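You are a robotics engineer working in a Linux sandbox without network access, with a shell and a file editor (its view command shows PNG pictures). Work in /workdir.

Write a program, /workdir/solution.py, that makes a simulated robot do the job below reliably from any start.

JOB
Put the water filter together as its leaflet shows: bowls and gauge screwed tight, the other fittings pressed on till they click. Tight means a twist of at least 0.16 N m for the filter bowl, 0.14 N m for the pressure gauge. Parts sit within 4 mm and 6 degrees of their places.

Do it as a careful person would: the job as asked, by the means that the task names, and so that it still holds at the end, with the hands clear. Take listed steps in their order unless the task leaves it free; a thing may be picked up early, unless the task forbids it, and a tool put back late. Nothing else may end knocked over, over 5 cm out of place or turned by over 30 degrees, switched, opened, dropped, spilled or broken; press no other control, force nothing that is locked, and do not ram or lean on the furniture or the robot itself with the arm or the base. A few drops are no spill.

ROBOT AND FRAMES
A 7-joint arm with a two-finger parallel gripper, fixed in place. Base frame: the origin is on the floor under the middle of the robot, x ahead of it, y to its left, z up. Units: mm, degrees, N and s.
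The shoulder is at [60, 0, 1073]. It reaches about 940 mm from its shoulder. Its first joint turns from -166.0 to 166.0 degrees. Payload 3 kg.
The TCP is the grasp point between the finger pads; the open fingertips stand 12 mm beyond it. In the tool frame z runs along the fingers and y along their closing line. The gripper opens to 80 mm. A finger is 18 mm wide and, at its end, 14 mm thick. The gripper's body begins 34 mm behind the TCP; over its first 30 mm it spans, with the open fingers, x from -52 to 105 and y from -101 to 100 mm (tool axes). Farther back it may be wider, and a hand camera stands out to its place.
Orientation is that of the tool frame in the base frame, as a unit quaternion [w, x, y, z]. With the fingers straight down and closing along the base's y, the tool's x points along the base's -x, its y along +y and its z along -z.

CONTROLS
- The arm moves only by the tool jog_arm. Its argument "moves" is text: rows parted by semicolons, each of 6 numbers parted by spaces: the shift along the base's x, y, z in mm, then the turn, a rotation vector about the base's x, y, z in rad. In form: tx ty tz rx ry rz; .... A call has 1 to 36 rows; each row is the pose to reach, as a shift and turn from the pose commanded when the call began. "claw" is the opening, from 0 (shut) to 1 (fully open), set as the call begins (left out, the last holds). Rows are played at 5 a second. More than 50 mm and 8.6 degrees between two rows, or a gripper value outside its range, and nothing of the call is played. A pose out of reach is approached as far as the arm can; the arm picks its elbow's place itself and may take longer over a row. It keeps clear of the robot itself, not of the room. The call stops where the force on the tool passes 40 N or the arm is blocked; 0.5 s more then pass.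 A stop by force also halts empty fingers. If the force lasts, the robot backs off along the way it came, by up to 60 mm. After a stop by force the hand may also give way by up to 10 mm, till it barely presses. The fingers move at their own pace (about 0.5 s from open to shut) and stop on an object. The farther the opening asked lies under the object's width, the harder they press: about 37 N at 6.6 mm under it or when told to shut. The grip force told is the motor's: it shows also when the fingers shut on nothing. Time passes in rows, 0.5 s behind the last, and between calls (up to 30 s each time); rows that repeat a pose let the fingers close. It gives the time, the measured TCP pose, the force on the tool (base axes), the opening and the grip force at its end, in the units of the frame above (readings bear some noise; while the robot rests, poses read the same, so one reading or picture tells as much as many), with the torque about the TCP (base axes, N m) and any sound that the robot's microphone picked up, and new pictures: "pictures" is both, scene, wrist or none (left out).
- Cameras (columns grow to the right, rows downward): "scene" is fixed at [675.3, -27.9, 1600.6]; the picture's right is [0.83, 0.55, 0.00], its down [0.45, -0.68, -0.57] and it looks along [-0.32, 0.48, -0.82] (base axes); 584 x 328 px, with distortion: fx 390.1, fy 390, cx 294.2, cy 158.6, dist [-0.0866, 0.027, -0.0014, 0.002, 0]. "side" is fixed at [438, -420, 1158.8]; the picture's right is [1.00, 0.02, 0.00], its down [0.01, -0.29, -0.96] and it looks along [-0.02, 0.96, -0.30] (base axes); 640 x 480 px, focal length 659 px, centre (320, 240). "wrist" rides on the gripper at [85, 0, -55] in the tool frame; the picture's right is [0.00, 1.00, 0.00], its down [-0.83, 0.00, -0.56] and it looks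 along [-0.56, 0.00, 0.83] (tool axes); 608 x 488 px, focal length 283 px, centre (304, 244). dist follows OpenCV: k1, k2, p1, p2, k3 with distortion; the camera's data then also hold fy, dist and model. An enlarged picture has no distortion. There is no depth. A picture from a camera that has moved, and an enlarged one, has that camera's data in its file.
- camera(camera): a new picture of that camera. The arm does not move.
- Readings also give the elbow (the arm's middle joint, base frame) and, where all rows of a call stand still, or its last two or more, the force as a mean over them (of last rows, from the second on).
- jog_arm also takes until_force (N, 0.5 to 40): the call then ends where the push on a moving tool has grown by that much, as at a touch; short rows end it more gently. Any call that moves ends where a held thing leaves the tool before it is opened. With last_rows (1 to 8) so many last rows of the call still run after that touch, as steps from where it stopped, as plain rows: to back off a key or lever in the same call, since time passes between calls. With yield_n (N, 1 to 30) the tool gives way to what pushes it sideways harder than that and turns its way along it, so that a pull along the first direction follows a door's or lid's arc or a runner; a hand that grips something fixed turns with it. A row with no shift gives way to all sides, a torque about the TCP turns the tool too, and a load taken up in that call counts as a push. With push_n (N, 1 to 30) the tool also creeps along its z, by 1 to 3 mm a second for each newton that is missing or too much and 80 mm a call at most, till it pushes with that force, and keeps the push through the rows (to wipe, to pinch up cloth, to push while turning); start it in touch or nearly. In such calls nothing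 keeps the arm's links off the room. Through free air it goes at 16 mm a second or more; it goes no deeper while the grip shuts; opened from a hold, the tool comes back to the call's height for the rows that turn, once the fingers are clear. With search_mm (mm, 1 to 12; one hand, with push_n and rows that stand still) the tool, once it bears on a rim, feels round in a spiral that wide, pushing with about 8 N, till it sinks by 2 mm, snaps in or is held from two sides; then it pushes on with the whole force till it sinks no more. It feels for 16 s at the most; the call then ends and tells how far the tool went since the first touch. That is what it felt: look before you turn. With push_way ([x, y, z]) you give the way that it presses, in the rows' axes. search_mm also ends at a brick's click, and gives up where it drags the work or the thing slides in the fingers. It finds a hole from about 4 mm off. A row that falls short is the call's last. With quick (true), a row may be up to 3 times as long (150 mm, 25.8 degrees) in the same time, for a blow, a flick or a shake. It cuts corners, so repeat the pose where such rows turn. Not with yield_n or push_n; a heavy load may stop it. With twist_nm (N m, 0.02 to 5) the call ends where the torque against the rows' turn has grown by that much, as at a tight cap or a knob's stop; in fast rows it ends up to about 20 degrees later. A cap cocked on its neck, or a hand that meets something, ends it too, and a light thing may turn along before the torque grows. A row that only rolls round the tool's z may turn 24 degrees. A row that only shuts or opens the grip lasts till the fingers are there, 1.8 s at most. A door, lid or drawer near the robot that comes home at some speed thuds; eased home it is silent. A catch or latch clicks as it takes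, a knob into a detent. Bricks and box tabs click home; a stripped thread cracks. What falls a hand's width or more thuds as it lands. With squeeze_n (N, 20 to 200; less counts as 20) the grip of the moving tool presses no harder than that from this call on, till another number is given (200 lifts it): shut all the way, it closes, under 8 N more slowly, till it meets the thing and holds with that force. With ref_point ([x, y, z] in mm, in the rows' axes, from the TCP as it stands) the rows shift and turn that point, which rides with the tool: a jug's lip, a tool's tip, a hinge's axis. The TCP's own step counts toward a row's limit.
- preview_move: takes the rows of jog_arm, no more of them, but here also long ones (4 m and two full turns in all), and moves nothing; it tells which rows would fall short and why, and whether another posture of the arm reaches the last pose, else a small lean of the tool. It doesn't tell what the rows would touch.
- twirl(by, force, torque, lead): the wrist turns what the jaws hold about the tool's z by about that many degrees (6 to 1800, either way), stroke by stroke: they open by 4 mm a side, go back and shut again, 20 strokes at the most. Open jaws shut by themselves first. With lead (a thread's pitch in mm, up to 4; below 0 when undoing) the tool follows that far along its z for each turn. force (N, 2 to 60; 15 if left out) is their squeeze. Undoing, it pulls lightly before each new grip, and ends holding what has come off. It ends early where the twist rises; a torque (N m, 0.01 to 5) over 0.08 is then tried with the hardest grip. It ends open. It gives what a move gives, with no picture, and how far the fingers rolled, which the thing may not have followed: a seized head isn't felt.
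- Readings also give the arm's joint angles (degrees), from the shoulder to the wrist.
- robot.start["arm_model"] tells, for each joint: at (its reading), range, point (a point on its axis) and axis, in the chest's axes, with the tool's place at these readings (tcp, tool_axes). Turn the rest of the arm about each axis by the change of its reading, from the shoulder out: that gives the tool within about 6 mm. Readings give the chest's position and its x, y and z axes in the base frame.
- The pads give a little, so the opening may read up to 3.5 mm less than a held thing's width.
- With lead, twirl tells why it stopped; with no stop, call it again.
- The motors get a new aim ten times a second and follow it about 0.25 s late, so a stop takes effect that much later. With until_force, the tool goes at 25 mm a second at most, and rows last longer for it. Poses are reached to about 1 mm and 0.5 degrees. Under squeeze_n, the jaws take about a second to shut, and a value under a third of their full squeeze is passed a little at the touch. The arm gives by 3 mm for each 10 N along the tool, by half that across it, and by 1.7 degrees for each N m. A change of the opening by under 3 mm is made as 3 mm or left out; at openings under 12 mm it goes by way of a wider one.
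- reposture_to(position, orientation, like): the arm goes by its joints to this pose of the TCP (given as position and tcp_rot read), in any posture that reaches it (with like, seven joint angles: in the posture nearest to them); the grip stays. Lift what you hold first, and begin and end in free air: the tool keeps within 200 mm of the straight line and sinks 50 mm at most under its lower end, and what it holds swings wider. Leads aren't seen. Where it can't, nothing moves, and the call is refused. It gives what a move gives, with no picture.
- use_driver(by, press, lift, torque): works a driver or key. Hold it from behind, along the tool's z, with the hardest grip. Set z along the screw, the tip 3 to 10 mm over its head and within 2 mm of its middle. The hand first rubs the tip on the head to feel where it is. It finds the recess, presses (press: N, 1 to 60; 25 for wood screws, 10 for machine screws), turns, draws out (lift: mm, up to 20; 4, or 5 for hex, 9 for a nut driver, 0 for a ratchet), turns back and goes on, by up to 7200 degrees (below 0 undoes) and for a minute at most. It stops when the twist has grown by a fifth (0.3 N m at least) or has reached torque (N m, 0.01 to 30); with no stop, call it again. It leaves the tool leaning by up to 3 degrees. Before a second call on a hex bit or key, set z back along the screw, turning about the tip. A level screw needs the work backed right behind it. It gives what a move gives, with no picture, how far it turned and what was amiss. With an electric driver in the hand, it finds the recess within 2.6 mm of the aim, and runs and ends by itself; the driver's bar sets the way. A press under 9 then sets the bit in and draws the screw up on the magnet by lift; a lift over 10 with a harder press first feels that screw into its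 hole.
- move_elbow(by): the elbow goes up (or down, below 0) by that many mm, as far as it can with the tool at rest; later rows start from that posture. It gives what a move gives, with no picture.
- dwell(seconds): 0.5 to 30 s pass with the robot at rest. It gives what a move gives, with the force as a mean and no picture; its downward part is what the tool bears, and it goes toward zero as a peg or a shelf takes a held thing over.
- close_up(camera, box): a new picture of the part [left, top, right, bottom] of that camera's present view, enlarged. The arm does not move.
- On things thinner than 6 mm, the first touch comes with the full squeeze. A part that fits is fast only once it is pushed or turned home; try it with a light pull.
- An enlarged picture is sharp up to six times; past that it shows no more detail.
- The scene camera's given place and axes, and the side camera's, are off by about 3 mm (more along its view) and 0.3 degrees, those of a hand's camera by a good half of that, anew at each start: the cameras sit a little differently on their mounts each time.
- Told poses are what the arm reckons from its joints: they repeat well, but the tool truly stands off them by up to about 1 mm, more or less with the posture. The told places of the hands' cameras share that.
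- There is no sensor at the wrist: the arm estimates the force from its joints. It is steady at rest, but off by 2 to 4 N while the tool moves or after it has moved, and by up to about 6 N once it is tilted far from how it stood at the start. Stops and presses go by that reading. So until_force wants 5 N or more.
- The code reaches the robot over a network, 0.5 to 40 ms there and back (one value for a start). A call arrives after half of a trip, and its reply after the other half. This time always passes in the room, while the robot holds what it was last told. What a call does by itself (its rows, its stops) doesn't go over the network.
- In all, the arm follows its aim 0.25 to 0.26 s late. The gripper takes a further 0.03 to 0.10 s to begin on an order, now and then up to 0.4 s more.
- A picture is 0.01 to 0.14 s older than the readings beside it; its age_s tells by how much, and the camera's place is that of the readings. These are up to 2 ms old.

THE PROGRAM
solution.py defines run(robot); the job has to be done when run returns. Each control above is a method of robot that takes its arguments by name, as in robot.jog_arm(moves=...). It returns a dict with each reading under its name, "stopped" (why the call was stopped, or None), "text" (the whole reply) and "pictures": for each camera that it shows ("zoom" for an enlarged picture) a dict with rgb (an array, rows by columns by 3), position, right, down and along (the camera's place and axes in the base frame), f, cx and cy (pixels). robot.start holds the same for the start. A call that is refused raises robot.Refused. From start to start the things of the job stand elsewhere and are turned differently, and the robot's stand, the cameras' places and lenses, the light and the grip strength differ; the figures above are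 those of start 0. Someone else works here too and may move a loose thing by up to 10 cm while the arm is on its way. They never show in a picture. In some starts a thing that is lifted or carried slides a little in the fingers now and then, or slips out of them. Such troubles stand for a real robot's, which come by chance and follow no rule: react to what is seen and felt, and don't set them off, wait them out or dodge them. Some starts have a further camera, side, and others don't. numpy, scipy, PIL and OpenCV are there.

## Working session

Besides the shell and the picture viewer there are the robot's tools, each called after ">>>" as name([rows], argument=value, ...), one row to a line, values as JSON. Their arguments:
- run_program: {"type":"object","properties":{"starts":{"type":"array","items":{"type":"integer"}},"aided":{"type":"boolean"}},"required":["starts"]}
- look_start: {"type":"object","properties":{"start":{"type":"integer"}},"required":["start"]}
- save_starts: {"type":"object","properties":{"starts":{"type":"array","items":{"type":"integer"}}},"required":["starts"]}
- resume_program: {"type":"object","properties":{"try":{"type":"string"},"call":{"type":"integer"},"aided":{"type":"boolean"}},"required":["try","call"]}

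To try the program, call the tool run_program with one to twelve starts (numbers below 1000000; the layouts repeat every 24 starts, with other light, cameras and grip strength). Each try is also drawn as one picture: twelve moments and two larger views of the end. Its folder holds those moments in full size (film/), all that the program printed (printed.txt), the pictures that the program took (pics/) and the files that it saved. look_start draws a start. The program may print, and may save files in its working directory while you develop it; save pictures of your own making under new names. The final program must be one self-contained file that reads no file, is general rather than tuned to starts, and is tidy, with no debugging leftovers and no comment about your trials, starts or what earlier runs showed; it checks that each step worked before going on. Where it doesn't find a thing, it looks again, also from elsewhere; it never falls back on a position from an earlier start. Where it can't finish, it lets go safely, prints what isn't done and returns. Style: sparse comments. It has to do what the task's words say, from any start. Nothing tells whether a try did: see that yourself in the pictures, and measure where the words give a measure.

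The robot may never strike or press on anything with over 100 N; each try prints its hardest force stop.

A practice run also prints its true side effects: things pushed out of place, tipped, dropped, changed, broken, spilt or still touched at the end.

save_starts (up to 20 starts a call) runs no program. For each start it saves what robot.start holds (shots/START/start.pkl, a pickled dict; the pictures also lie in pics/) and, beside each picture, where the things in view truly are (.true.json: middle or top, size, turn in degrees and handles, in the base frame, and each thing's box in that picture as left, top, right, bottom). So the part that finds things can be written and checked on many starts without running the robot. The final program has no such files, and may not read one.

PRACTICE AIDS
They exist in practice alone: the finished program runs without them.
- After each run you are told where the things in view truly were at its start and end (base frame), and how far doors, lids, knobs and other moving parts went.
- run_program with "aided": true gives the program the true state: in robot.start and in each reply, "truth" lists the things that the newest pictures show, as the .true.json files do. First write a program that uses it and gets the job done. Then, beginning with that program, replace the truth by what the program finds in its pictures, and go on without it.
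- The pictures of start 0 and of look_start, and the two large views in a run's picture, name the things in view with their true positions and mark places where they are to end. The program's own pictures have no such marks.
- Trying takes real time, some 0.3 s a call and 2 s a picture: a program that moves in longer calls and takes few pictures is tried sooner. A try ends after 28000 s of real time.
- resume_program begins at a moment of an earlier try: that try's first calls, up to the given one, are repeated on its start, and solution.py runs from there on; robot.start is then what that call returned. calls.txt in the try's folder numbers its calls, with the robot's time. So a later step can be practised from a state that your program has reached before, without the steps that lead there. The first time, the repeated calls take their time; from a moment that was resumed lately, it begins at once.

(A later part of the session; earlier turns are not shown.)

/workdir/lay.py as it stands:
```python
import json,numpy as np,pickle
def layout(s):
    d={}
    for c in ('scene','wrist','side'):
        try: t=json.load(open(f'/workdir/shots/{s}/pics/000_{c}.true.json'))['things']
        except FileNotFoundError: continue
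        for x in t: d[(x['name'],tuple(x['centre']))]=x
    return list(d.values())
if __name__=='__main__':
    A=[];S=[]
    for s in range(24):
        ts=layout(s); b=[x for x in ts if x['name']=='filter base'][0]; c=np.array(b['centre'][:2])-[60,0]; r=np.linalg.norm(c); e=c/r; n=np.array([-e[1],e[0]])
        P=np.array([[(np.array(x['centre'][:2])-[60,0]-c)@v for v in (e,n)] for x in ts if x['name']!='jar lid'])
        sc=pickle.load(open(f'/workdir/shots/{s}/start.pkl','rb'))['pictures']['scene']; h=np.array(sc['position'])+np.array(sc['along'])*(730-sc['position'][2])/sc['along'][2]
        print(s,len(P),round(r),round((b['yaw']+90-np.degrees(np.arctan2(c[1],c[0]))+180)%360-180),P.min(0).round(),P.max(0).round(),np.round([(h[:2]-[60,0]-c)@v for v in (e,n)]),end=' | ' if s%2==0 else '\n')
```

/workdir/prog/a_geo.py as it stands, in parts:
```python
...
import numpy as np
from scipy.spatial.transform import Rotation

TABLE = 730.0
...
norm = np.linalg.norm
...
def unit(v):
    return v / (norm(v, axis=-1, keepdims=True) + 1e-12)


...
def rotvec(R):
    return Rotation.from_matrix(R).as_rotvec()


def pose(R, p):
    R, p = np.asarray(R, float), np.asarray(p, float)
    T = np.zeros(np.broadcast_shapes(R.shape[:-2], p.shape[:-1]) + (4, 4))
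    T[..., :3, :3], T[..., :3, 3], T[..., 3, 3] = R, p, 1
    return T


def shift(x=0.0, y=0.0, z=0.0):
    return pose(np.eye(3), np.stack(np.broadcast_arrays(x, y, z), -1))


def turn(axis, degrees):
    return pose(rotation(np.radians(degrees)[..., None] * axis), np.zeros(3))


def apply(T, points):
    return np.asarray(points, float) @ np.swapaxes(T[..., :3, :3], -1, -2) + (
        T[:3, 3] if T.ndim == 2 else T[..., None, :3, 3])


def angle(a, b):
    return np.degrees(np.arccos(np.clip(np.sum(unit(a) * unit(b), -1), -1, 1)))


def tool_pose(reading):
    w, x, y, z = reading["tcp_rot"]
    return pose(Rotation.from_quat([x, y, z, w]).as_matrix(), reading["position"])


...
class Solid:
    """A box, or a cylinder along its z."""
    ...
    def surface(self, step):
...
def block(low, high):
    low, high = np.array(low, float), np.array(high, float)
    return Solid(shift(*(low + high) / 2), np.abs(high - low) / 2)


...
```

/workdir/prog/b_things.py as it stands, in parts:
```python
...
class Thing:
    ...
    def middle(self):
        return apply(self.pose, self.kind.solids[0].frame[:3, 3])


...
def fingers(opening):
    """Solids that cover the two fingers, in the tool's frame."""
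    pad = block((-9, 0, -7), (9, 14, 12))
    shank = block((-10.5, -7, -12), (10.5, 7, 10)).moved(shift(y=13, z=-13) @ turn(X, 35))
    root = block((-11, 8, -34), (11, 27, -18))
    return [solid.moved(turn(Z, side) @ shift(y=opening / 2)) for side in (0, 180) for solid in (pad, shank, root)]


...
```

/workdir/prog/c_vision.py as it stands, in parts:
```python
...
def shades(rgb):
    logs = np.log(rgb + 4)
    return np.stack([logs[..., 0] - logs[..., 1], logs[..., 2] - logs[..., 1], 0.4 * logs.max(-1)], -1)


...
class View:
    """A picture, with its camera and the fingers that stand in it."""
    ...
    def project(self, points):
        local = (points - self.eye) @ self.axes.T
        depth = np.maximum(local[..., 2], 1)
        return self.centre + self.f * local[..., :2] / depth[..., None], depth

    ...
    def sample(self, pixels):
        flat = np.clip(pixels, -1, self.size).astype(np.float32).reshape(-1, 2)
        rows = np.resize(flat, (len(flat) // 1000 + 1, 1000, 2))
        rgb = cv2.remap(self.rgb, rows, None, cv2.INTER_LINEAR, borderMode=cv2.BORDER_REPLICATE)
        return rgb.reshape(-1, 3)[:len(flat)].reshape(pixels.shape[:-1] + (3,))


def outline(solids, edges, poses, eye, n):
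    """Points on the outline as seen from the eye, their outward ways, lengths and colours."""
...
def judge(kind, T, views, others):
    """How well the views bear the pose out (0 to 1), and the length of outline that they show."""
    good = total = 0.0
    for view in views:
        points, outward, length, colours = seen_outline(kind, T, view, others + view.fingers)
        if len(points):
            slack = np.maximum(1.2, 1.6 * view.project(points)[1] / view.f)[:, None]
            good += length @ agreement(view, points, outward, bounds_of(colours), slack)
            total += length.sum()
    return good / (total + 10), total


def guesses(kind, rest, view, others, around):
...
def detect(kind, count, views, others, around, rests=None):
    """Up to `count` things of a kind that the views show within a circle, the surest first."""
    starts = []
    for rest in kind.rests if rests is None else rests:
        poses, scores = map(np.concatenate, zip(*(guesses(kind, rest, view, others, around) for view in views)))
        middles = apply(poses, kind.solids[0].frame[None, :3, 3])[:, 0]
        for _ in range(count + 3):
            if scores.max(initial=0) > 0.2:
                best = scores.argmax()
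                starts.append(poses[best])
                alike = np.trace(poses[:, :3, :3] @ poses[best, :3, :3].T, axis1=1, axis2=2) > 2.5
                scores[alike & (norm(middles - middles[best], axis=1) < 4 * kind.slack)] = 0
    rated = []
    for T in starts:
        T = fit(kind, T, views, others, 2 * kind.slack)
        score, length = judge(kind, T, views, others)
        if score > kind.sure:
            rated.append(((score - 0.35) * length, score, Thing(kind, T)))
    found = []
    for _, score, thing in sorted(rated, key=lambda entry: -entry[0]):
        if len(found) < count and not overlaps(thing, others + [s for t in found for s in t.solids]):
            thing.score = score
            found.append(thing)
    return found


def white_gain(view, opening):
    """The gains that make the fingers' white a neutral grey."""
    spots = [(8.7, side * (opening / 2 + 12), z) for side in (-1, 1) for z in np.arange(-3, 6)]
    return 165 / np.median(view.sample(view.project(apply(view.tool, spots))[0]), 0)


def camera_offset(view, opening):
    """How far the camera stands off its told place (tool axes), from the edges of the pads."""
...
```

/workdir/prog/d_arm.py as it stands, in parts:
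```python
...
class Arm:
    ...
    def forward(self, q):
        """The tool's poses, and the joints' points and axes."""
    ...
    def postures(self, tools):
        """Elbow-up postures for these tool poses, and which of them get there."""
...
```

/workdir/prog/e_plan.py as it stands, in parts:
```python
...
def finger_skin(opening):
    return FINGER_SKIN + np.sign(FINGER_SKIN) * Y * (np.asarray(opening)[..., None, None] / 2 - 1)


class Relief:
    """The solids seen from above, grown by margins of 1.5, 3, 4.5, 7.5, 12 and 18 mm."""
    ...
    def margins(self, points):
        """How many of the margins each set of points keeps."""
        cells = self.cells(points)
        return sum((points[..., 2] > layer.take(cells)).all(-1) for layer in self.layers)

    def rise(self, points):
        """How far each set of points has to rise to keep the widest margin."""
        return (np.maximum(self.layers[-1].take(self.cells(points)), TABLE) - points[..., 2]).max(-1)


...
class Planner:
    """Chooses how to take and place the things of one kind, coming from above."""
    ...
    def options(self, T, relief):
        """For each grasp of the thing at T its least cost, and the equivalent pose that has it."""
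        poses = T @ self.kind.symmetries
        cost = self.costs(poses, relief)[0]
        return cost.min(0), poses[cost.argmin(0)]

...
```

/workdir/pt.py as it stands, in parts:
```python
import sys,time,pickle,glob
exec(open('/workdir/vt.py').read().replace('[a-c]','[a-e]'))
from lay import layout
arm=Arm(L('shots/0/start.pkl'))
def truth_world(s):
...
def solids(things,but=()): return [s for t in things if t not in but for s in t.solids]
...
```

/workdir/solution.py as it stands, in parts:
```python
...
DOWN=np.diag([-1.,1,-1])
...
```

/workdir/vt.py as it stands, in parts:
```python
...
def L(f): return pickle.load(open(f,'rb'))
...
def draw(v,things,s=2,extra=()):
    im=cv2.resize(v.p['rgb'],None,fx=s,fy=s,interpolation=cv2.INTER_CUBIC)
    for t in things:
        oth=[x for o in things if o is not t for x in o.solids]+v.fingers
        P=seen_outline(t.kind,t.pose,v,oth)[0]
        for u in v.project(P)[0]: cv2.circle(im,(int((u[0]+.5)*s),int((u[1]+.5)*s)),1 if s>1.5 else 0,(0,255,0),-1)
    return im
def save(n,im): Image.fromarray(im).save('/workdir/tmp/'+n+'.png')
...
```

```bash
cd /workdir; export OMP_NUM_THREADS=1; (python3 pt.py $(seq 3 13) > tmp/p1.txt 2>&1 &  python3 pt.py $(seq 14 23) > tmp/p2.txt 2>&1; wait); cat tmp/p1.txt tmp/p2.txt | sed 's/seal/s/g; s/ s1\.[0-9]\/1[0-9][0-9]\/[0-9]*//g'
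```

```text
3 18s s 1.0 s 2.2(23,23) s 2.6(23,23) sedi 0.0 carb inf cera 0.0 bowl 0.0 bowl 2.7(53,38) bowl 10.3(15,90) gaug 1.0 s4.3/52/23 knob 1.3 cap 4.0(23,23) elbo 10.8(23,68) 3.6(30,30) spou 0.7
4 19s s 0.5 s 0.5 s 2.3(8,8) sedi 0.0 carb 0.1 cera 0.0 bowl 10.2(8,83) bowl 6.5(0,90) bowl inf gaug 1.0 s5.0/52/23 knob 1.5 cap 9.2(23,23) elbo inf spou 0.8
5 21s s 0.5 s 0.7 s 1.9 sedi 0.0 carb 0.0 cera 0.6 bowl 4.3(30,60) bowl 5.7(47,45) bowl 5.7(0,90) gaug 1.4 s6.7/52/15 knob 1.3 cap 5.1(30,30) elbo 15.9(30,60) 4.5(23,23) spou 0.8
6 22s s 0.5 s 1.3 s 2.7(8,8) sedi 0.0 carb 0.0 cera 0.1 bowl 9.0(23,68) bowl 5.7(0,90) bowl 5.2(0,90) gaug 1.1 s6.2/30/23 knob 1.9 cap 4.5(23,23) elbo 18.1(8,83) 6.1(23,23) spou 0.8
7 19s s 0.5 s 0.8 s 1.2 sedi 0.0 carb 0.0 cera 0.0 bowl 3.8(53,38) bowl 3.2(23,68) bowl 5.1(8,83) gaug 1.0 s5.0/52/23 knob inf cap 5.7(30,30) elbo inf spou 0.7
8 21s s 0.8 s 1.0 s 1.7 sedi 0.0 carb 0.0 cera 0.0 bowl 3.0(30,60) bowl 3.5(15,75) bowl 4.4(8,83) gaug 1.3 s6.6/45/15 knob 1.3 cap 4.0(23,23) elbo inf spou 0.7
9 21s s 1.0 s 1.2 s 3.3(15,15) sedi 0.2 carb 0.0 cera 0.0 bowl 2.7(38,53) bowl 5.8(8,83) bowl 3.4(15,75) gaug 1.0 s7.1/45/15 knob 1.6 cap 4.1(23,23) elbo 14.7(15,75) 6.0(23,23) spou 1.9
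10 20s s 0.5 s 1.6 s 4.1(0,0) sedi 0.0 carb 1.0 cera 0.1 bowl 5.7(33,60) bowl 7.4(0,90) bowl 3.0(38,53) gaug 0.8 s4.3/52/23 knob 1.3 cap 6.8(23,23) elbo inf spou 0.7
11 18s s 0.5 s 0.5 s 0.7 sedi 0.0 carb 0.6 cera 0.0 bowl 8.7(30,60) bowl 5.7(8,83) bowl inf gaug 1.0 s4.3/52/23 knob inf cap 6.3(23,23) elbo inf spou 0.8
12 21s s 0.5 s 0.5 s 0.7 sedi 0.0 carb 0.0 cera 0.0 bowl inf bowl 4.7(0,90) bowl 6.9(40,53) gaug 2.1(15,15) s6.6/45/15 knob 1.9 cap 4.1(23,23) elbo 14.6(23,68) 5.4(23,23) spou 0.8
13 18s s 0.5 s 0.7 s 1.5 sedi 0.0 carb 0.2 cera inf bowl 2.5(45,45) bowl 3.7(45,45) bowl 6.3(17,83) gaug inf s4.3/52/23 knob 1.3 cap 4.8(30,30) elbo 10.4(23,68) 3.7(30,30) spou 0.7
14 21s s 0.5 s 0.5 s 0.7 sedi 0.0 carb 0.1 cera 0.0 bowl 10.1(27,68) bowl 10.0(17,83) bowl 11.0(17,83) gaug 1.2 s6.7/52/15 knob 1.5 cap inf elbo 13.8(23,68) 7.8(23,23) spou 0.7
15 17s s 0.5 s 0.7 s inf sedi 0.1 carb 2.1(38,38) cera 0.0 bowl 0.0 bowl 0.0 bowl 6.0(15,75) gaug 4.4(8,8) sinf/0 knob inf cap inf elbo inf spou 4.6(30,30)
16 18s s 1.0 s 1.2 s 3.7(30,30) sedi 0.0 carb 0.0 cera 0.0 bowl 6.5(40,53) bowl 3.3(23,68) bowl 10.4(8,83) gaug 1.0 s4.3/52/23 knob 1.5 cap 5.7(23,23) elbo 11.9(23,68) 4.6(30,30) spou 0.7
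17 21s s 0.5 s 0.7 s inf sedi 0.0 carb 0.0 cera 0.0 bowl 2.1(45,45) bowl 5.4(15,75) bowl 3.0(15,75) gaug 1.4 s6.7/52/15 knob 1.8 cap inf elbo inf spou 0.9
18 19s s 0.5 s 0.5 s 0.7 sedi 0.0 carb 0.1 cera 0.0 bowl 3.1(45,45) bowl 2.6(30,60) bowl 8.2(15,90) gaug 1.4 s5.2/52/23 knob 1.3 cap 4.0(23,23) elbo 12.7(23,68) 6.6(23,23) spou 0.7
19 19s s 0.5 s 0.5 s 1.0 sedi 0.9 carb 0.1 cera 0.0 bowl 0.0 bowl 3.5(23,68) bowl inf gaug 1.2 s4.3/52/23 knob 1.6 cap 5.3(30,30) elbo 16.6(8,83) 4.3(30,30) spou 0.7
20 17s s 0.5 s 1.7 s inf sedi 0.0 carb 1.3 cera 0.0 bowl 3.3(45,45) bowl 8.0(0,90) bowl inf gaug 0.8 s4.3/52/23 knob 1.9 cap 4.0(23,23) elbo inf spou 0.7
21 21s s 0.5 s 0.5 s 0.5 sedi 0.0 carb 0.0 cera 0.3 bowl 4.9(23,68) bowl 5.3(8,83) bowl 4.2(8,83) gaug 1.0 s6.6/45/15 knob 1.3 cap 5.7(30,30) elbo 15.4(15,75) 4.5(23,23) spou 1.0
22 18s s 0.5 s 0.5 s 0.5 sedi 0.0 carb 1.3 cera 1.1 bowl 9.3(47,45) bowl 7.4(0,90) bowl inf gaug 1.0 s4.3/52/23 knob 1.5 cap 6.3(30,30) elbo inf spou 0.7
23 16s s 1.1 s 0.6 s 0.8 sedi 0.3 carb 1.1 cera 0.0 bowl 7.0(8,83) bowl 7.3(15,75) s3.6/98/15 bowl 10.1(15,90) gaug 1.0 s4.5/52/23 knob 1.5 cap 4.0(23,23) elbo 9.7(23,68) 2.8(30,30) spou 0.7
```

```bash
cd /workdir; export OMP_NUM_THREADS=1; cat > pd.py <<'EOF'
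exec(open('/workdir/pt.py').read().split("if __name__")[0])
def bytilt(P,c): 
    c=(c+P.prior*0).reshape(-1,25,2).min((0,2)); return ''.join('.' if x>1e8 else str(min(9,int(x))) for x in c)
def dbg(s,kinds):
    things=truth_world(s); base=[t for t in things if t.kind is BASE][0]; done=[]
    for step in STEPS:
        for seat in step:
            P=Planner(arm,seat.kind); goal=base.pose@seat.place@shift(z=seat.thread)
            c=[t for t in things if t.kind is seat.kind and t not in done]
            if not c: continue
            c.sort(key=lambda t:norm(t.pose[:2,3]-[60,0])); t=c[0]
            if seat.kind in kinds:
                R=Relief(solids(things,[t])); e=t.middle[:2]-[60,0]
                a,b=P.options(t.pose,R)[0],P.options(goal,R)[0]
                print(s,seat.kind.name[:8],'r',round(norm(e)),'ax',round(float(angle(t.pose[:3,2],np.r_[e,0]))),bytilt(P,a),'->',bytilt(P,b),'r',round(norm(goal[:2,3]-[60,0])),'%.1f'%(a+b+P.prior).min())
            t.pose=base.pose@seat.place; done.append(t)
if __name__=='__main__':
  for s,k in [(3,CARBON),(4,BOWL),(7,KNOB),(11,BOWL),(11,KNOB),(12,BOWL),(13,CERAMIC),(13,GAUGE),(14,CAP),(15,SEAL),(15,KNOB),(17,SEAL),(17,CAP),(20,SEAL),(19,BOWL),(22,BOWL),(0,ELBOW),(4,ELBOW),(7,ELBOW),(8,ELBOW),(10,ELBOW),(1,ELBOW)]: dbg(s,[k])
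EOF
python3 pd.py
```

```text
3 carbon c r 890 ax 90 ......................... -> .843211000000000001112344 r 748 inf
4 filter b r 701 ax 33 003...................300 -> ...3211000000000001124789 r 669 10.2
4 filter b r 786 ax 100 ......................... -> .....21000000000001112234 r 699 inf
4 filter b r 789 ax 161 4......................50 -> 4322111000000000001112234 r 649 5.9
7 tap knob r 784 ax 90 ......................... -> ......320013.....43...... r 621 inf
11 filter b r 612 ax 122 00034.................000 -> ...43110000000000012249.. r 695 8.7
11 filter b r 659 ax 6 000...................000 -> .....21000000000001112334 r 712 5.7
11 filter b r 776 ax 74 ......................... -> 4332111000000000001112334 r 689 inf
11 tap knob r 806 ax 90 ......................... -> ......32001......536..... r 622 inf
12 filter b r 520 ax 17 235...................... -> ...31110000000000011139.. r 607 inf
12 filter b r 719 ax 58 001...................000 -> .....11000000000001112234 r 622 4.7
12 filter b r 790 ax 146 0000..................000 -> 4322111000000000001112234 r 603 2.9
13 ceramic  r 835 ax 90 ......................... -> 5642111000000000001112334 r 728 inf
13 pressure r 861 ax 90 ......................... -> ......210013.....2123456. r 694 inf
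14 drain ca r 765 ax 90 ...........1............. -> ........2................ r 588 inf
15 seal r 586 ax 90 ........10000000001...... -> .......3000000000024667.. r 697 0.5
15 seal r 654 ax 90 ........10001000002...... -> ......310000000000245568. r 728 0.7
15 seal r 852 ax 90 ......................... -> ......410000000000289.... r 767 inf
15 tap knob r 525 ax 90 ........00000000001...... -> ......................... r 812 inf
17 seal r 675 ax 90 .............4........... -> ......40000000000012..... r 653 4.9
17 seal r 754 ax 90 ..........1100002........ -> ......40000000000028..... r 641 0.7
17 seal r 763 ax 90 .........31000001........ -> .....741000000000013..... r 640 0.5
17 drain ca r 493 ax 90 ..........300002......... -> ........37............... r 573 inf
20 seal r 540 ax 90 ........10000000002...... -> ......41000000000015..... r 774 0.5
20 seal r 717 ax 90 ...........13............ -> ......21000000000126..... r 753 1.7
20 seal r 807 ax 90 ......................... -> .....21100000000011336... r 741 inf
19 filter b r 578 ax 90 4322111000000000001112234 -> ...4211000000000001124789 r 716 0.0
19 filter b r 739 ax 86 00001336...........410000 -> .....21000000000001112334 r 744 3.5
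19 filter b r 770 ax 51 ......................... -> 4322111000000000001112234 r 698 inf
22 filter b r 642 ax 116 ......78................. -> ...42110000000000012249.. r 730 9.3
22 filter b r 746 ax 39 02.....................21 -> .....21000000000001112334 r 738 7.4
22 filter b r 826 ax 71 ......................... -> 4332111000000000001112334 r 731 inf
0 inlet el r 478 ax 63 0000002.................. -> .......2213.......555679. r 639 inf
4 inlet el r 542 ax 67 ......................... -> ........213.......334558. r 646 inf
7 inlet el r 512 ax 101 ......................... -> .......2213......9555679. r 639 inf
8 inlet el r 590 ax 80 03....................... -> ........113.......656679. r 579 inf
10 inlet el r 655 ax 28 000001..............2111. -> ........413.............. r 540 inf
1 inlet el r 745 ax 137 0000012.............10000 -> ........225.......545568. r 626 inf
```

```bash
cd /workdir; export OMP_NUM_THREADS=1; cat > pv.py <<'EOF'
exec(open('/workdir/pt.py').read().split("if __name__")[0])
COL={'red':(255,40,40),'orange':(255,150,0),'green':(0,200,0),'blue':(60,60,255),'black':(0,0,0),'white':(255,255,255),'clear':(150,200,255),'yellow':(255,255,0),None:(120,120,120)}
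def top(things,s=0.5,label=''):
    base=[t for t in things if t.kind is BASE][0]; e=unit(base.pose[:2,3]-[60,0]); n=np.array([e[1],-e[0]])
    im=np.full((int(700*s),int(960*s),3),(190,160,130),np.uint8)
    def px(p): p=p[...,:2]-[60,0]; return np.stack([(p@n+480)*s,(1000-p@e)*s],-1)
    for r in (500,600,700,800,900): cv2.circle(im,tuple(int(x) for x in px(np.array([60,0.]))),int(r*s),(160,130,100) if r!=800 else (100,60,40),1)
    for so in sorted(solids(things),key=lambda so:so.surface(30)[:,2].max()):
        cv2.fillConvexPoly(im,cv2.convexHull(px(so.surface(5)).astype(np.int32)),COL.get(so.colour,(200,200,200)))
    cv2.putText(im,label,(5,20),0,0.7,(0,0,0),2)
    return im
if __name__=='__main__':
    ims=[top(truth_world(int(s)),0.45,s) for s in sys.argv[1:]]
    ims+=[ims[0]*0]*(-len(ims)%4)
    save('top',np.vstack([np.hstack(ims[i:i+4]) for i in range(0,len(ims),4)]))
EOF
python3 pv.py 3 4 7 11 12 13 14 15 17 19 20 22
```

```text
(no output)
```

View /workdir/tmp/top.png

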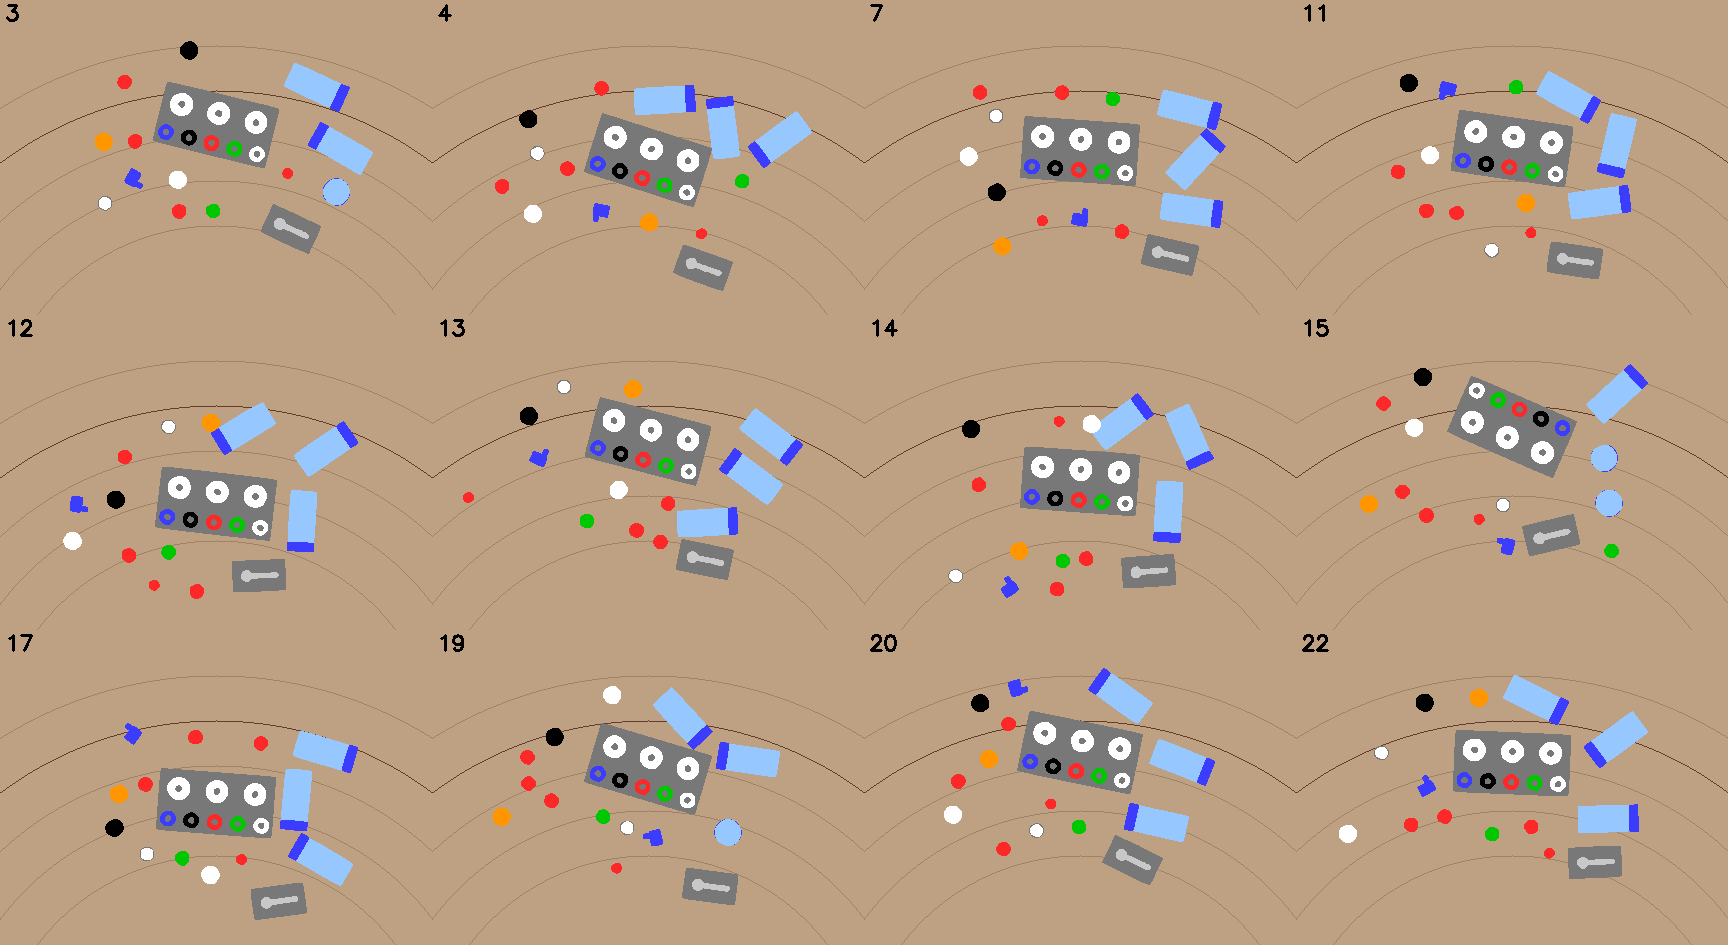

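```bash
cd /workdir; export OMP_NUM_THREADS=1; cat > pd2.py <<'EOF'
exec(open('/workdir/pt.py').read().split("if __name__")[0])
def why(P,T,relief):
    poses=T@P.kind.symmetries
    tools=(poses[:,None]@P.grasps).reshape(-1,4,4); op=np.tile(P.widths+GAP,len(poses))
    lean, slope = angle(tools[:, :3, 2], -Z), np.abs(90 - angle(tools[:, :3, 1], Z))
    ok=(lean<92)&(slope<20); tools,op,lean=tools[ok],op[ok],lean[ok]
    q,ok=arm.postures(tools); n0=len(ok); tools,op,q,lean=tools[ok],op[ok],q[ok],lean[ok]
    if not len(q): return 'no ik'
    own=Relief(Thing(P.kind,poses[0]).solids)
    tips, body = apply(tools, finger_skin(op)), apply(tools, HAND_SKIN)
    joints = arm.forward(q)[1]
    links = np.concatenate([joints[:, 4:5] + share * (joints[:, 3:4] - joints[:, 4:5]) + LINK_SKIN for share in (0, 0.2, 0.4)], 1)
    T=dict(tipT=tips[...,2].min(1)>TABLE+1.5,bodyT=body[...,2].min(1)>TABLE+4,ownT=own.margins(tips)>0,ownB=own.margins(body)>1,links=relief.rise(links)<0,tips=relief.margins(tips)>0,body=relief.margins(body)>2)
    a=np.ones(len(q),bool); o=f'ik {len(q)}/{n0} lean {lean.min():.0f}-{lean.max():.0f} '
    for k,v in T.items(): a&=v; o+=f'{k} {a.sum()} '
    return o
if __name__=='__main__':
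  for s in range(24):
    things=truth_world(s)
    for t in things:
        if t.kind in (BASE,HOLDER): continue
        r=norm(t.middle[:2]-[60,0])
        if r>780:
            P=Planner(arm,t.kind); R=Relief(solids(things,[t])); c=P.options(t.pose,R)[0]+P.prior
            if c.min()>4: print(s,t.kind.name,round(r),'%.1f'%c.min(),why(P,t.pose,R))
EOF
python3 pd2.py
```

```text
0 filter bowl 812 inf ik 56/624 lean 15-40 tipT 56 bodyT 56 ownT 44 ownB 38 links 38 tips 38 body 0 
3 filter bowl 829 5.3 ik 7/624 lean 15-17 tipT 7 bodyT 7 ownT 5 ownB 5 links 5 tips 5 body 5 
11 inlet elbow 815 inf ik 6/104 lean 17-23 tipT 0 bodyT 0 ownT 0 ownB 0 links 0 tips 0 body 0 
13 pressure gauge 861 inf ik 362/3600 lean 23-90 tipT 336 bodyT 94 ownT 94 ownB 94 links 83 tips 83 body 0 
15 seal 852 inf ik 491/3888 lean 23-90 tipT 159 bodyT 58 ownT 58 ownB 58 links 58 tips 58 body 0 
15 filter bowl 906 5.7 ik 393/624 lean 8-90 tipT 393 bodyT 242 ownT 155 ownB 129 links 88 tips 88 body 3 
17 inlet elbow 788 inf no ik
20 seal 807 inf ik 1002/3888 lean 8-90 tipT 362 bodyT 212 ownT 212 ownB 212 links 212 tips 105 body 0 
20 filter bowl 887 inf ik 156/624 lean 15-76 tipT 156 bodyT 102 ownT 55 ownB 50 links 49 tips 0 body 0 
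20 inlet elbow 883 inf ik 9/104 lean 38-47 tipT 4 bodyT 2 ownT 2 ownB 2 links 2 tips 2 body 0 
22 filter bowl 826 inf no ik
```

```bash
cd /workdir; export OMP_NUM_THREADS=1
python3 - <<'EOF'
p='prog/a_geo.py'; s=open(p).read()
s=s.replace("from scipy.spatial.transform import Rotation\n","from scipy.ndimage import maximum_filter1d\nfrom scipy.spatial.transform import Rotation, Slerp\n")
s=s.replace('''def tool_pose(reading):''','''def heading(v):
    return np.degrees(np.arctan2(v[1], v[0]))


def apart(A, B):
    """The distance and the angle between poses."""
    return (norm(A[..., :3, 3] - B[..., :3, 3], axis=-1),
            np.degrees(norm(rotvec(A[..., :3, :3] @ np.swapaxes(B[..., :3, :3], -1, -2)), axis=-1)))


def tool_pose(reading):''')
open(p,'w').write(s)
p='prog/c_vision.py'; s=open(p).read()
s=s.replace('''    """How well the views bear the pose out (0 to 1), and the length of outline that they show."""
    good = total = 0.0
''','''    """How well the views bear the pose out (0 to 1), and the length and the share of outline that they show."""
    good = total = share = 0.0
''')
s=s.replace('''            total += length.sum()
    return good / (total + 10), total
''','''            total += length.sum()
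            share += length.sum() / outline(kind.solids, kind.edges, T[None], view.eye, 4)[2].sum()
    return good / (total + 10), total, share
''')
s=s.replace("score, length = judge(kind, T, views, others)","score, length, _ = judge(kind, T, views, others)")
s=s.replace('''            rated.append(((score - 0.35) * length, score, Thing(kind, T)))''','''            rated.append(((score - 0.35) * length, Thing(kind, T)))''')
s=s.replace('''    for _, score, thing in sorted''','''    for _, thing in sorted''')
s=s.replace('''            thing.score = score
''','')
open(p,'w').write(s)
EOF
cat > prog/f_hand.py <<'EOF'
# ---------------------------------------------------------------- moving and looking

class Trouble(Exception):
    """Something went otherwise than planned."""


def paced(path, mm, degrees):
    """Poses along a path, no farther apart than that."""
    path = np.array(path)
    far, turned = apart(path[1:], path[:-1])
    along = np.r_[0, np.cumsum(np.maximum(far / mm, turned / degrees) + 1e-6)]
    marks = np.linspace(0, along[-1], int(along[-1] + 1.99))[1:]
    return list(pose(Slerp(along, Rotation.from_matrix(path[:, :3, :3]))(marks).as_matrix(),
                     np.stack([np.interp(marks, along, path[:, k, 3]) for k in range(3)], 1)))


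class Hand:
    def __init__(self, robot):
        self.robot, self.reading, self.arm = robot, robot.start, Arm(robot.start)
        self.offset, self.gain, self.heard = np.zeros(3), np.ones(3), ""

    @property
    def pose(self):
        return tool_pose(self.reading)

    @property
    def width(self):
        return self.reading["width"]

    def call(self, control, **arguments):
        try:
            self.reading = getattr(self.robot, control)(**arguments)
        except self.robot.Refused as refusal:
            raise Trouble(f"refused: {refusal}") from None
        self.heard += "".join(line for line in self.reading["text"].splitlines() if "heard" in line)
        return self.reading["stopped"]

    def play(self, poses, **options):
        """Goes through the poses, one a row. Tells whether a touch or twist that was asked for ended it."""
        for first in range(0, len(poses), 24):
            now, rows = self.pose, np.array(poses[first:first + 24])
            moves = np.hstack([rows[:, :3, 3] - now[:3, 3], rotvec(rows[:, :3, :3] @ now[:3, :3].T)])
            stopped = self.call("jog_arm", moves="; ".join(" ".join(f"{v:.4f}" for v in row) for row in moves),
                                **options)
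            if stopped and "asked" in stopped:
                return True
            if stopped:
                raise Trouble(stopped)
            far, turned = apart(self.pose, rows[-1])
            if (far > 8 or turned > 4) and "push_n" not in options:
                raise Trouble("the arm fell short")
        return False

    def go(self, goal, mm=35, degrees=7, **options):
        return self.play(paced([self.pose, goal], mm, degrees) + [goal], **options)

    def stay(self, rows, **options):
        self.play([self.pose] * rows, **options)

    def open(self, opening):
        self.stay(3, claw=min(opening, 80) / 80)

    def close(self, squeeze):
        self.stay(6, claw=0, squeeze_n=squeeze)

    def push(self, force, rows=8, **options):
        self.stay(rows, push_n=force, push_way=[0, 0, -1], **options)

    def skin(self, load=()):
        return np.concatenate([HAND_SKIN, finger_skin(self.width), np.reshape(load, (-1, 3))])

    def travel(self, goal, relief, load=(), floor=40):
        """Goes up, over the relief and `floor` mm over the table, and down to the goal."""
        posture = self.arm.postures(goal[None])[0][0]
        now = np.radians(self.reading["joint angles"])
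        path = self.arm.forward(np.linspace(now, posture, int(np.abs(posture - now).max() / 0.02) + 2))[0]
        path[0], path[-1] = self.pose, goal
        points = apply(path, self.skin(load))
        rise = np.maximum(relief.rise(points) + 10, TABLE + floor - points[..., 2].min(1))
        level = maximum_filter1d(path[:, 2, 3] + np.maximum(rise, 0), 7)
        path[:, 2, 3] = np.minimum(np.maximum.accumulate(level), np.maximum.accumulate(level[::-1])[::-1])
        self.play(paced([self.pose, path[0]], 30, 7) + [path[0]] + paced(path, 40, 7)
                  + paced([path[-1], goal], 35, 7) + [goal] * 2)

    def look(self, box=None):
        if box is None:
            self.call("camera", camera="wrist")
        else:
            self.call("close_up", camera="wrist", box=box)
        picture = self.reading["pictures"]["wrist" if box is None else "zoom"]
        return View(picture, self.pose, self.width, self.offset, self.gain)

    def calibrate(self):
        """Takes the camera's colour cast and its true place from the open fingers."""
        self.open(80)
        view = self.look([114, 250, 494, 488])
        gain = white_gain(view, self.width)
        view.rgb *= gain
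        offset, score = camera_offset(view, self.width)
        self.gain = self.gain * gain
        if score > 0.5:
            self.offset = self.offset + offset
        return score > 0.5
EOF
python3 - <<'EOF'
import pickle
p=pickle.load(open('/workdir/runs/016_start32/f0.pkl','rb')); print(p['keys'])
EOF
grep -h -o "stopped in row[^;]*" runs/*/printed.txt | sed 's/row [0-9]*/row N/' | cut -c1-140 | sort | uniq -c; grep -h "twist" runs/01[1-5]*/printed.txt | cut -c1-250 | head -5; cat runs/015_start27/calls.txt | head -8 | cut -c1-200
```

```text
['stopped', 'text', '1.60 times; it has an f, cx and cy of its own', 'truth', 'pictures']
     20 stopped in row N: the force on the tool changed by as much as was asked
      2 stopped in row N: the torque grew by the amount asked
stopped: the twist at the wrist rose to the torque asked for
stopped: the twist at the wrist rose to the torque asked for
['fingers rolled: 230.0', 'strokes: 4'] [400.6, 606.4, 782.5] the twist at the wrist rose to the torque asked for
1 2.2 s reposture_to
2 3.5 s jog_arm
3 5.0 s jog_arm
4 6.4 s jog_arm
5 8.1 s jog_arm
6 10.2 s jog_arm
7 12.4 s reposture_to
8 14.9 s jog_arm
```

```bash
cd /workdir; export OMP_NUM_THREADS=1
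python3 - <<'EOF'
p='prog/f_hand.py'; s=open(p).read()
s=s.replace('''    def call(self, control, **arguments):
        try:
            self.reading = getattr(self.robot, control)(**arguments)
''','''    def call(self, control, **arguments):
        try:
            self.reading = {**self.reading, **getattr(self.robot, control)(**arguments)}
''')
s=s.replace('''        if box is None:
            self.call("camera", camera="wrist")
        else:
            self.call("close_up", camera="wrist", box=box)
        picture = self.reading["pictures"]["wrist" if box is None else "zoom"]
''','''        self.stay(2, pictures="none" if box else "wrist")
        if box:
            self.call("close_up", camera="wrist", box=box)
        picture = self.reading["pictures"]["zoom" if box else "wrist"]
''')
open(p,'w').write(s)
EOF
cat > prog/g_world.py <<'EOF'
# ---------------------------------------------------------------- what stands where

PARTS = [CERAMIC, SEDIMENT, CARBON, BOWL, SEAL, KNOB, CAP, ELBOW, GAUGE, SPOUT]


class World:
    """The things as last seen, and the parts that are on the base."""

    def __init__(self):
        self.things, self.mounted = [], {}

    def of(self, kind):
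        return [thing for thing in self.things if thing.kind is kind]

    @property
    def base(self):
        return self.of(BASE)[0]

    def solids(self, but=()):
        return [solid for thing in self.things if thing not in but for solid in thing.solids]

    def relief(self, but=()):
        return Relief(self.solids(but) or [block((0, 0, 0), (1, 1, 1))])

    def search(self, kind, views, around, rests):
        wanted = kind.count - len(self.of(kind))
        if wanted:
            self.things += detect(kind, wanted, views, self.solids(), around, rests)
EOF
mkdir -p dev; cat > dev/survey.py <<'EOF'
import pickle
def overhead(hand, spot, height=460):
    R = turn(Z, heading(spot - hand.arm.shoulder[:2]) + 165) @ turn(Y, 34) @ DOWN
    return shift(*spot, TABLE + height) @ R @ shift(-85, 0, 55)
def run(robot):
    hand = Hand(robot); w = World()
    ok = hand.calibrate()
    sc = robot.start["pictures"]["scene"]; p, a = np.array(sc["position"]), np.array(sc["along"])
    spot = (p + a * (TABLE - p[2]) / a[2])[:2]
    S = hand.arm.shoulder[:2]
    spot = S + unit(spot - S) * np.clip(norm(spot - S), 450, 620)
    hand.travel(overhead(hand, spot), w.relief(), floor=300)
    views = [hand.look()]
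    w.search(BASE, views, (S, 1100), None)
    c = w.base.pose[:2, 3]; e = unit(c - S); n = np.array([-e[1], e[0]])
    for r, t in ((-70, 230), (-70, -190), (-130, 10)):
        spot = c + r * e + t * n
        spot = S + unit(spot - S) * np.clip(norm(spot - S), 450, 680)
        hand.travel(overhead(hand, spot), w.relief(), floor=300)
        views.append(hand.look())
    w.base.pose = fit(BASE, w.base.pose, views, [], 5)
    for k in [LEAFLET, *LIDS, *PARTS]:
        w.search(k, views, (c, 900 if k is LEAFLET else 520), k.rests[:2 if k in (BOWL, ELBOW) else 1])
    pickle.dump(dict(things=[(t.kind.name, t.kind.marks[0].colour, t.pose) for t in w.things], views=[(dict(rgb=np.uint8(np.clip(v.rgb,0,255)),eye=v.eye,axes=v.axes,f=v.f,centre=v.centre,tool=v.tool)) for v in views]), open("world.pkl", "wb"))
    print(ok, np.round(hand.offset, 1), len(w.of(LEAFLET)), [k.name for k in PARTS if len(w.of(k)) < k.count], hand.reading["joint angles"][2], hand.reading["time"])
EOF
cat > build.sh <<'EOF'
#!/bin/bash
# build.sh [dev files...]: concatenates prog/*.py (and dev files) into solution.py
cd /workdir
python3 - "$@" <<'PY'
import sys,glob
parts=[open(f).read().strip('\n') for f in sorted(glob.glob('prog/*.py'))+sys.argv[1:]]
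open('solution.py','w').write('\n\n\n'.join(parts)+'\n')
PY
python3 -m py_compile solution.py
EOF
chmod +x build.sh; ./build.sh dev/survey.py
```

```text
(no output)
```

>>> run_program(starts=[36])

```text
start 36: the program ran to its end; ended at 25 s after 12 calls; force stops 0; side effects: none; picture: runs/017_start36/film.png
truly, at the start (base frame, mm): filter base middle [404.0, 468.0, 770.0], turned -43.0 degrees; cartridge seal middle [254.0, 336.0, 736.0], turned 154.0 degrees; sediment cartridge middle [98.0, 590.0, 777.0], turned 115.0 degrees; cartridge seal middle [302.0, 671.0, 736.0], turned 155.0 degrees; carbon cartridge middle [230.0, 607.0, 777.0], turned -133.0 degrees; cartridge seal middle [180.0, 490.0, 736.0], turned -22.0 degrees; ceramic cartridge middle [501.0, 620.0, 777.0], turned -126.0 degrees; filter bowl middle [673.0, 421.0, 758.0], turned 178.0 degrees; filter bowl middle [552.0, 567.0, 758.0], turned -5.0 degrees; filter bowl middle [535.0, 323.0, 758.0], turned 50.0 degrees; inlet elbow middle [158.0, 646.0, 740.0], turned -46.0 degrees; pressure gauge middle [420.0, 668.0, 744.0], turned 141.0 degrees; drain cap middle [186.0, 403.0, 740.0], turned 90.0 degrees; tap knob middle [255.0, 443.0, 742.0], turned 124.0 degrees; filter spout middle [388.0, 281.0, 815.0], turned -34.0 degrees; spout holder middle [385.0, 283.0, 743.0], turned -34.0 degrees
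truly, at the end (base frame, mm): filter base middle [404.0, 468.0, 770.0], turned -43.0 degrees; cartridge seal middle [254.0, 336.0, 736.0], turned 154.0 degrees; sediment cartridge middle [98.0, 590.0, 777.0], turned 115.0 degrees; cartridge seal middle [302.0, 671.0, 736.0], turned 155.0 degrees; carbon cartridge middle [230.0, 607.0, 777.0], turned -133.0 degrees; cartridge seal middle [180.0, 490.0, 736.0], turned -22.0 degrees; ceramic cartridge middle [501.0, 620.0, 777.0], turned -126.0 degrees; filter bowl middle [673.0, 421.0, 758.0], turned 178.0 degrees; filter bowl middle [552.0, 567.0, 758.0], turned -5.0 degrees; filter bowl middle [535.0, 323.0, 758.0], turned 50.0 degrees; inlet elbow middle [158.0, 646.0, 740.0], turned -46.0 degrees; pressure gauge middle [420.0, 668.0, 744.0], turned 141.0 degrees; drain cap middle [186.0, 403.0, 740.0], turned 90.0 degrees; tap knob middle [255.0, 443.0, 742.0], turned 124.0 degrees; filter spout middle [388.0, 281.0, 815.0], turned -34.0 degrees; spout holder middle [385.0, 283.0, 743.0], turned -34.0 degrees
True [-1.3 -1.1  1.5] 1 ['carbon cartridge'] 4.9 25.1
```

```bash
cd /workdir; export OMP_NUM_THREADS=1; cat > wv.py <<'EOF'
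exec(open('/workdir/vt.py').read().replace('[a-c]','[a-g]'))
KINDS=[BASE,LEAFLET,HOLDER,*LIDS,*PARTS]
def kind_of(n,c): return [k for k in KINDS if k.name==n and (n!='jar lid' or k.marks[0].colour==c)][0]
def mkview(d,opening=80):
    v=View.__new__(View); v.__dict__.update(d); v.p={'rgb':d['rgb']}; v.rgb=np.float32(d['rgb']); v.size=np.array(v.rgb.shape[1::-1])
    v.fingers=[Solid(v.tool@s.frame,s.half+1.5) for s in fingers(d.get('opening',opening))]; return v
def load_world(f):
    d=L(f); return [Thing(kind_of(n,c),T) for n,c,T in d['things']],[mkview(v) for v in d['views']]
if __name__=='__main__':
    th,vs=load_world(sys.argv[1]); ims=[draw(v,th,1) for v in vs]
    save('w',np.vstack([np.hstack(ims[:2]),np.hstack(ims[2:4])]))
EOF
python3 wv.py runs/017_start36/world.pkl
```

```text
(no output)
```

View /workdir/tmp/w.png

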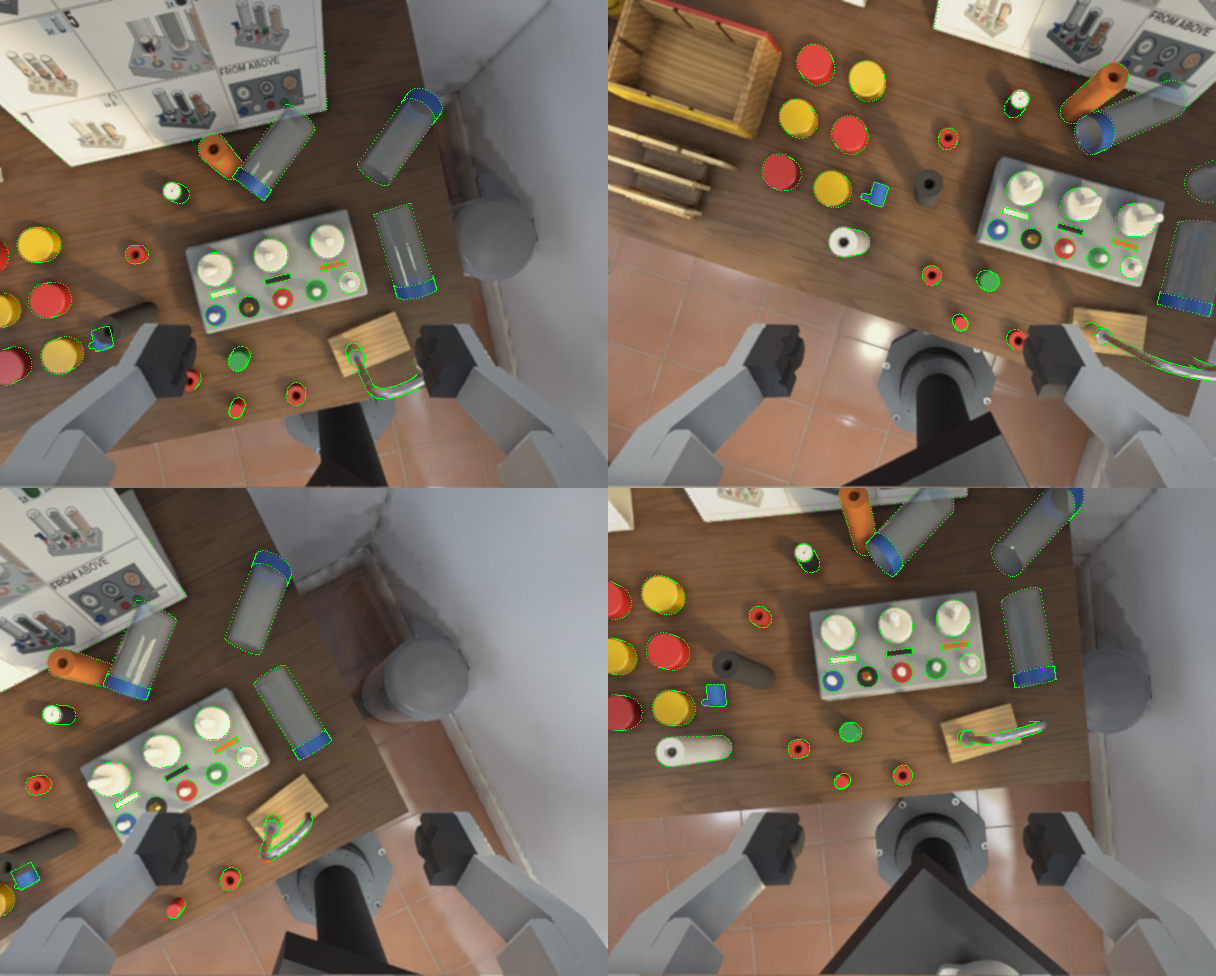

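```bash
cd /workdir; export OMP_NUM_THREADS=1; cat > t5.py <<'EOF'
exec(open('/workdir/wv.py').read().split("if __name__")[0])
th,vs=load_world('runs/017_start36/world.pkl')
base=[t for t in th if t.kind is BASE][0]
for v in vs:
    P=np.array([[230,607,760.],[230,607,800]]); c=v.sample(v.project(P)[0]); 
    n=v.sample(v.project(apply(base.pose,[(x+15*np.cos(a),26+15*np.sin(a),48) for x in (-85,0,85) for a in np.arange(8)*.785]))[0]); n=np.median(n,0)
    t=v.sample(v.project(np.array([[330,420,730.],[330,560,730]]))[0])
    print(c.round(),shades(c)[:,:2].ravel(),'neck',n.round(),shades(n)[:2],'table',t.round().ravel(),shades(t)[:,:2].ravel())
T=shift(230,607,730)
print([judge(CARBON,T,[v],[]) for v in vs])
EOF
python3 t5.py
```

```text
[[64. 58. 48.]
 [68. 63. 57.]] [ 0.1  -0.17  0.06 -0.11] neck [225. 216. 189.] [ 0.04 -0.13] table [112.  82.  57. 228. 220. 195.] [ 0.3  -0.34  0.03 -0.12]
[[73. 69. 63.]
 [18. 16. 14.]] [ 0.06 -0.09  0.09 -0.1 ] neck [227. 219. 191.] [ 0.04 -0.13] table [120.  88.  59. 119. 121. 117.] [ 0.3  -0.37 -0.02 -0.03]
[[79. 72. 60.]
 [80. 72. 62.]] [ 0.09 -0.17  0.1  -0.16] neck [239. 233. 204.] [ 0.03 -0.13] table [124.  91.  62. 239. 237. 210.] [ 0.3  -0.36  0.01 -0.12]
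[[80. 72. 61.]
 [68. 64. 58.]] [ 0.1  -0.15  0.07 -0.1 ] neck [219. 211. 186.] [ 0.04 -0.12] table [111.  80.  53. 144. 142. 129.] [ 0.32 -0.39  0.01 -0.09]
[(np.float64(0.29556472731158623), np.float64(161.2697341844108), np.float64(0.7469270882442673)), (np.float64(0.4619230223695913), np.float64(152.88804665072126), np.float64(1.0001197686096193)), (np.float64(0.2608230186936408), np.float64(189.21616164908465), np.float64(0.795672265624136)), (np.float64(0.28239677412553515), np.float64(209.94094786044587), np.float64(1.0000922870738893))]
```

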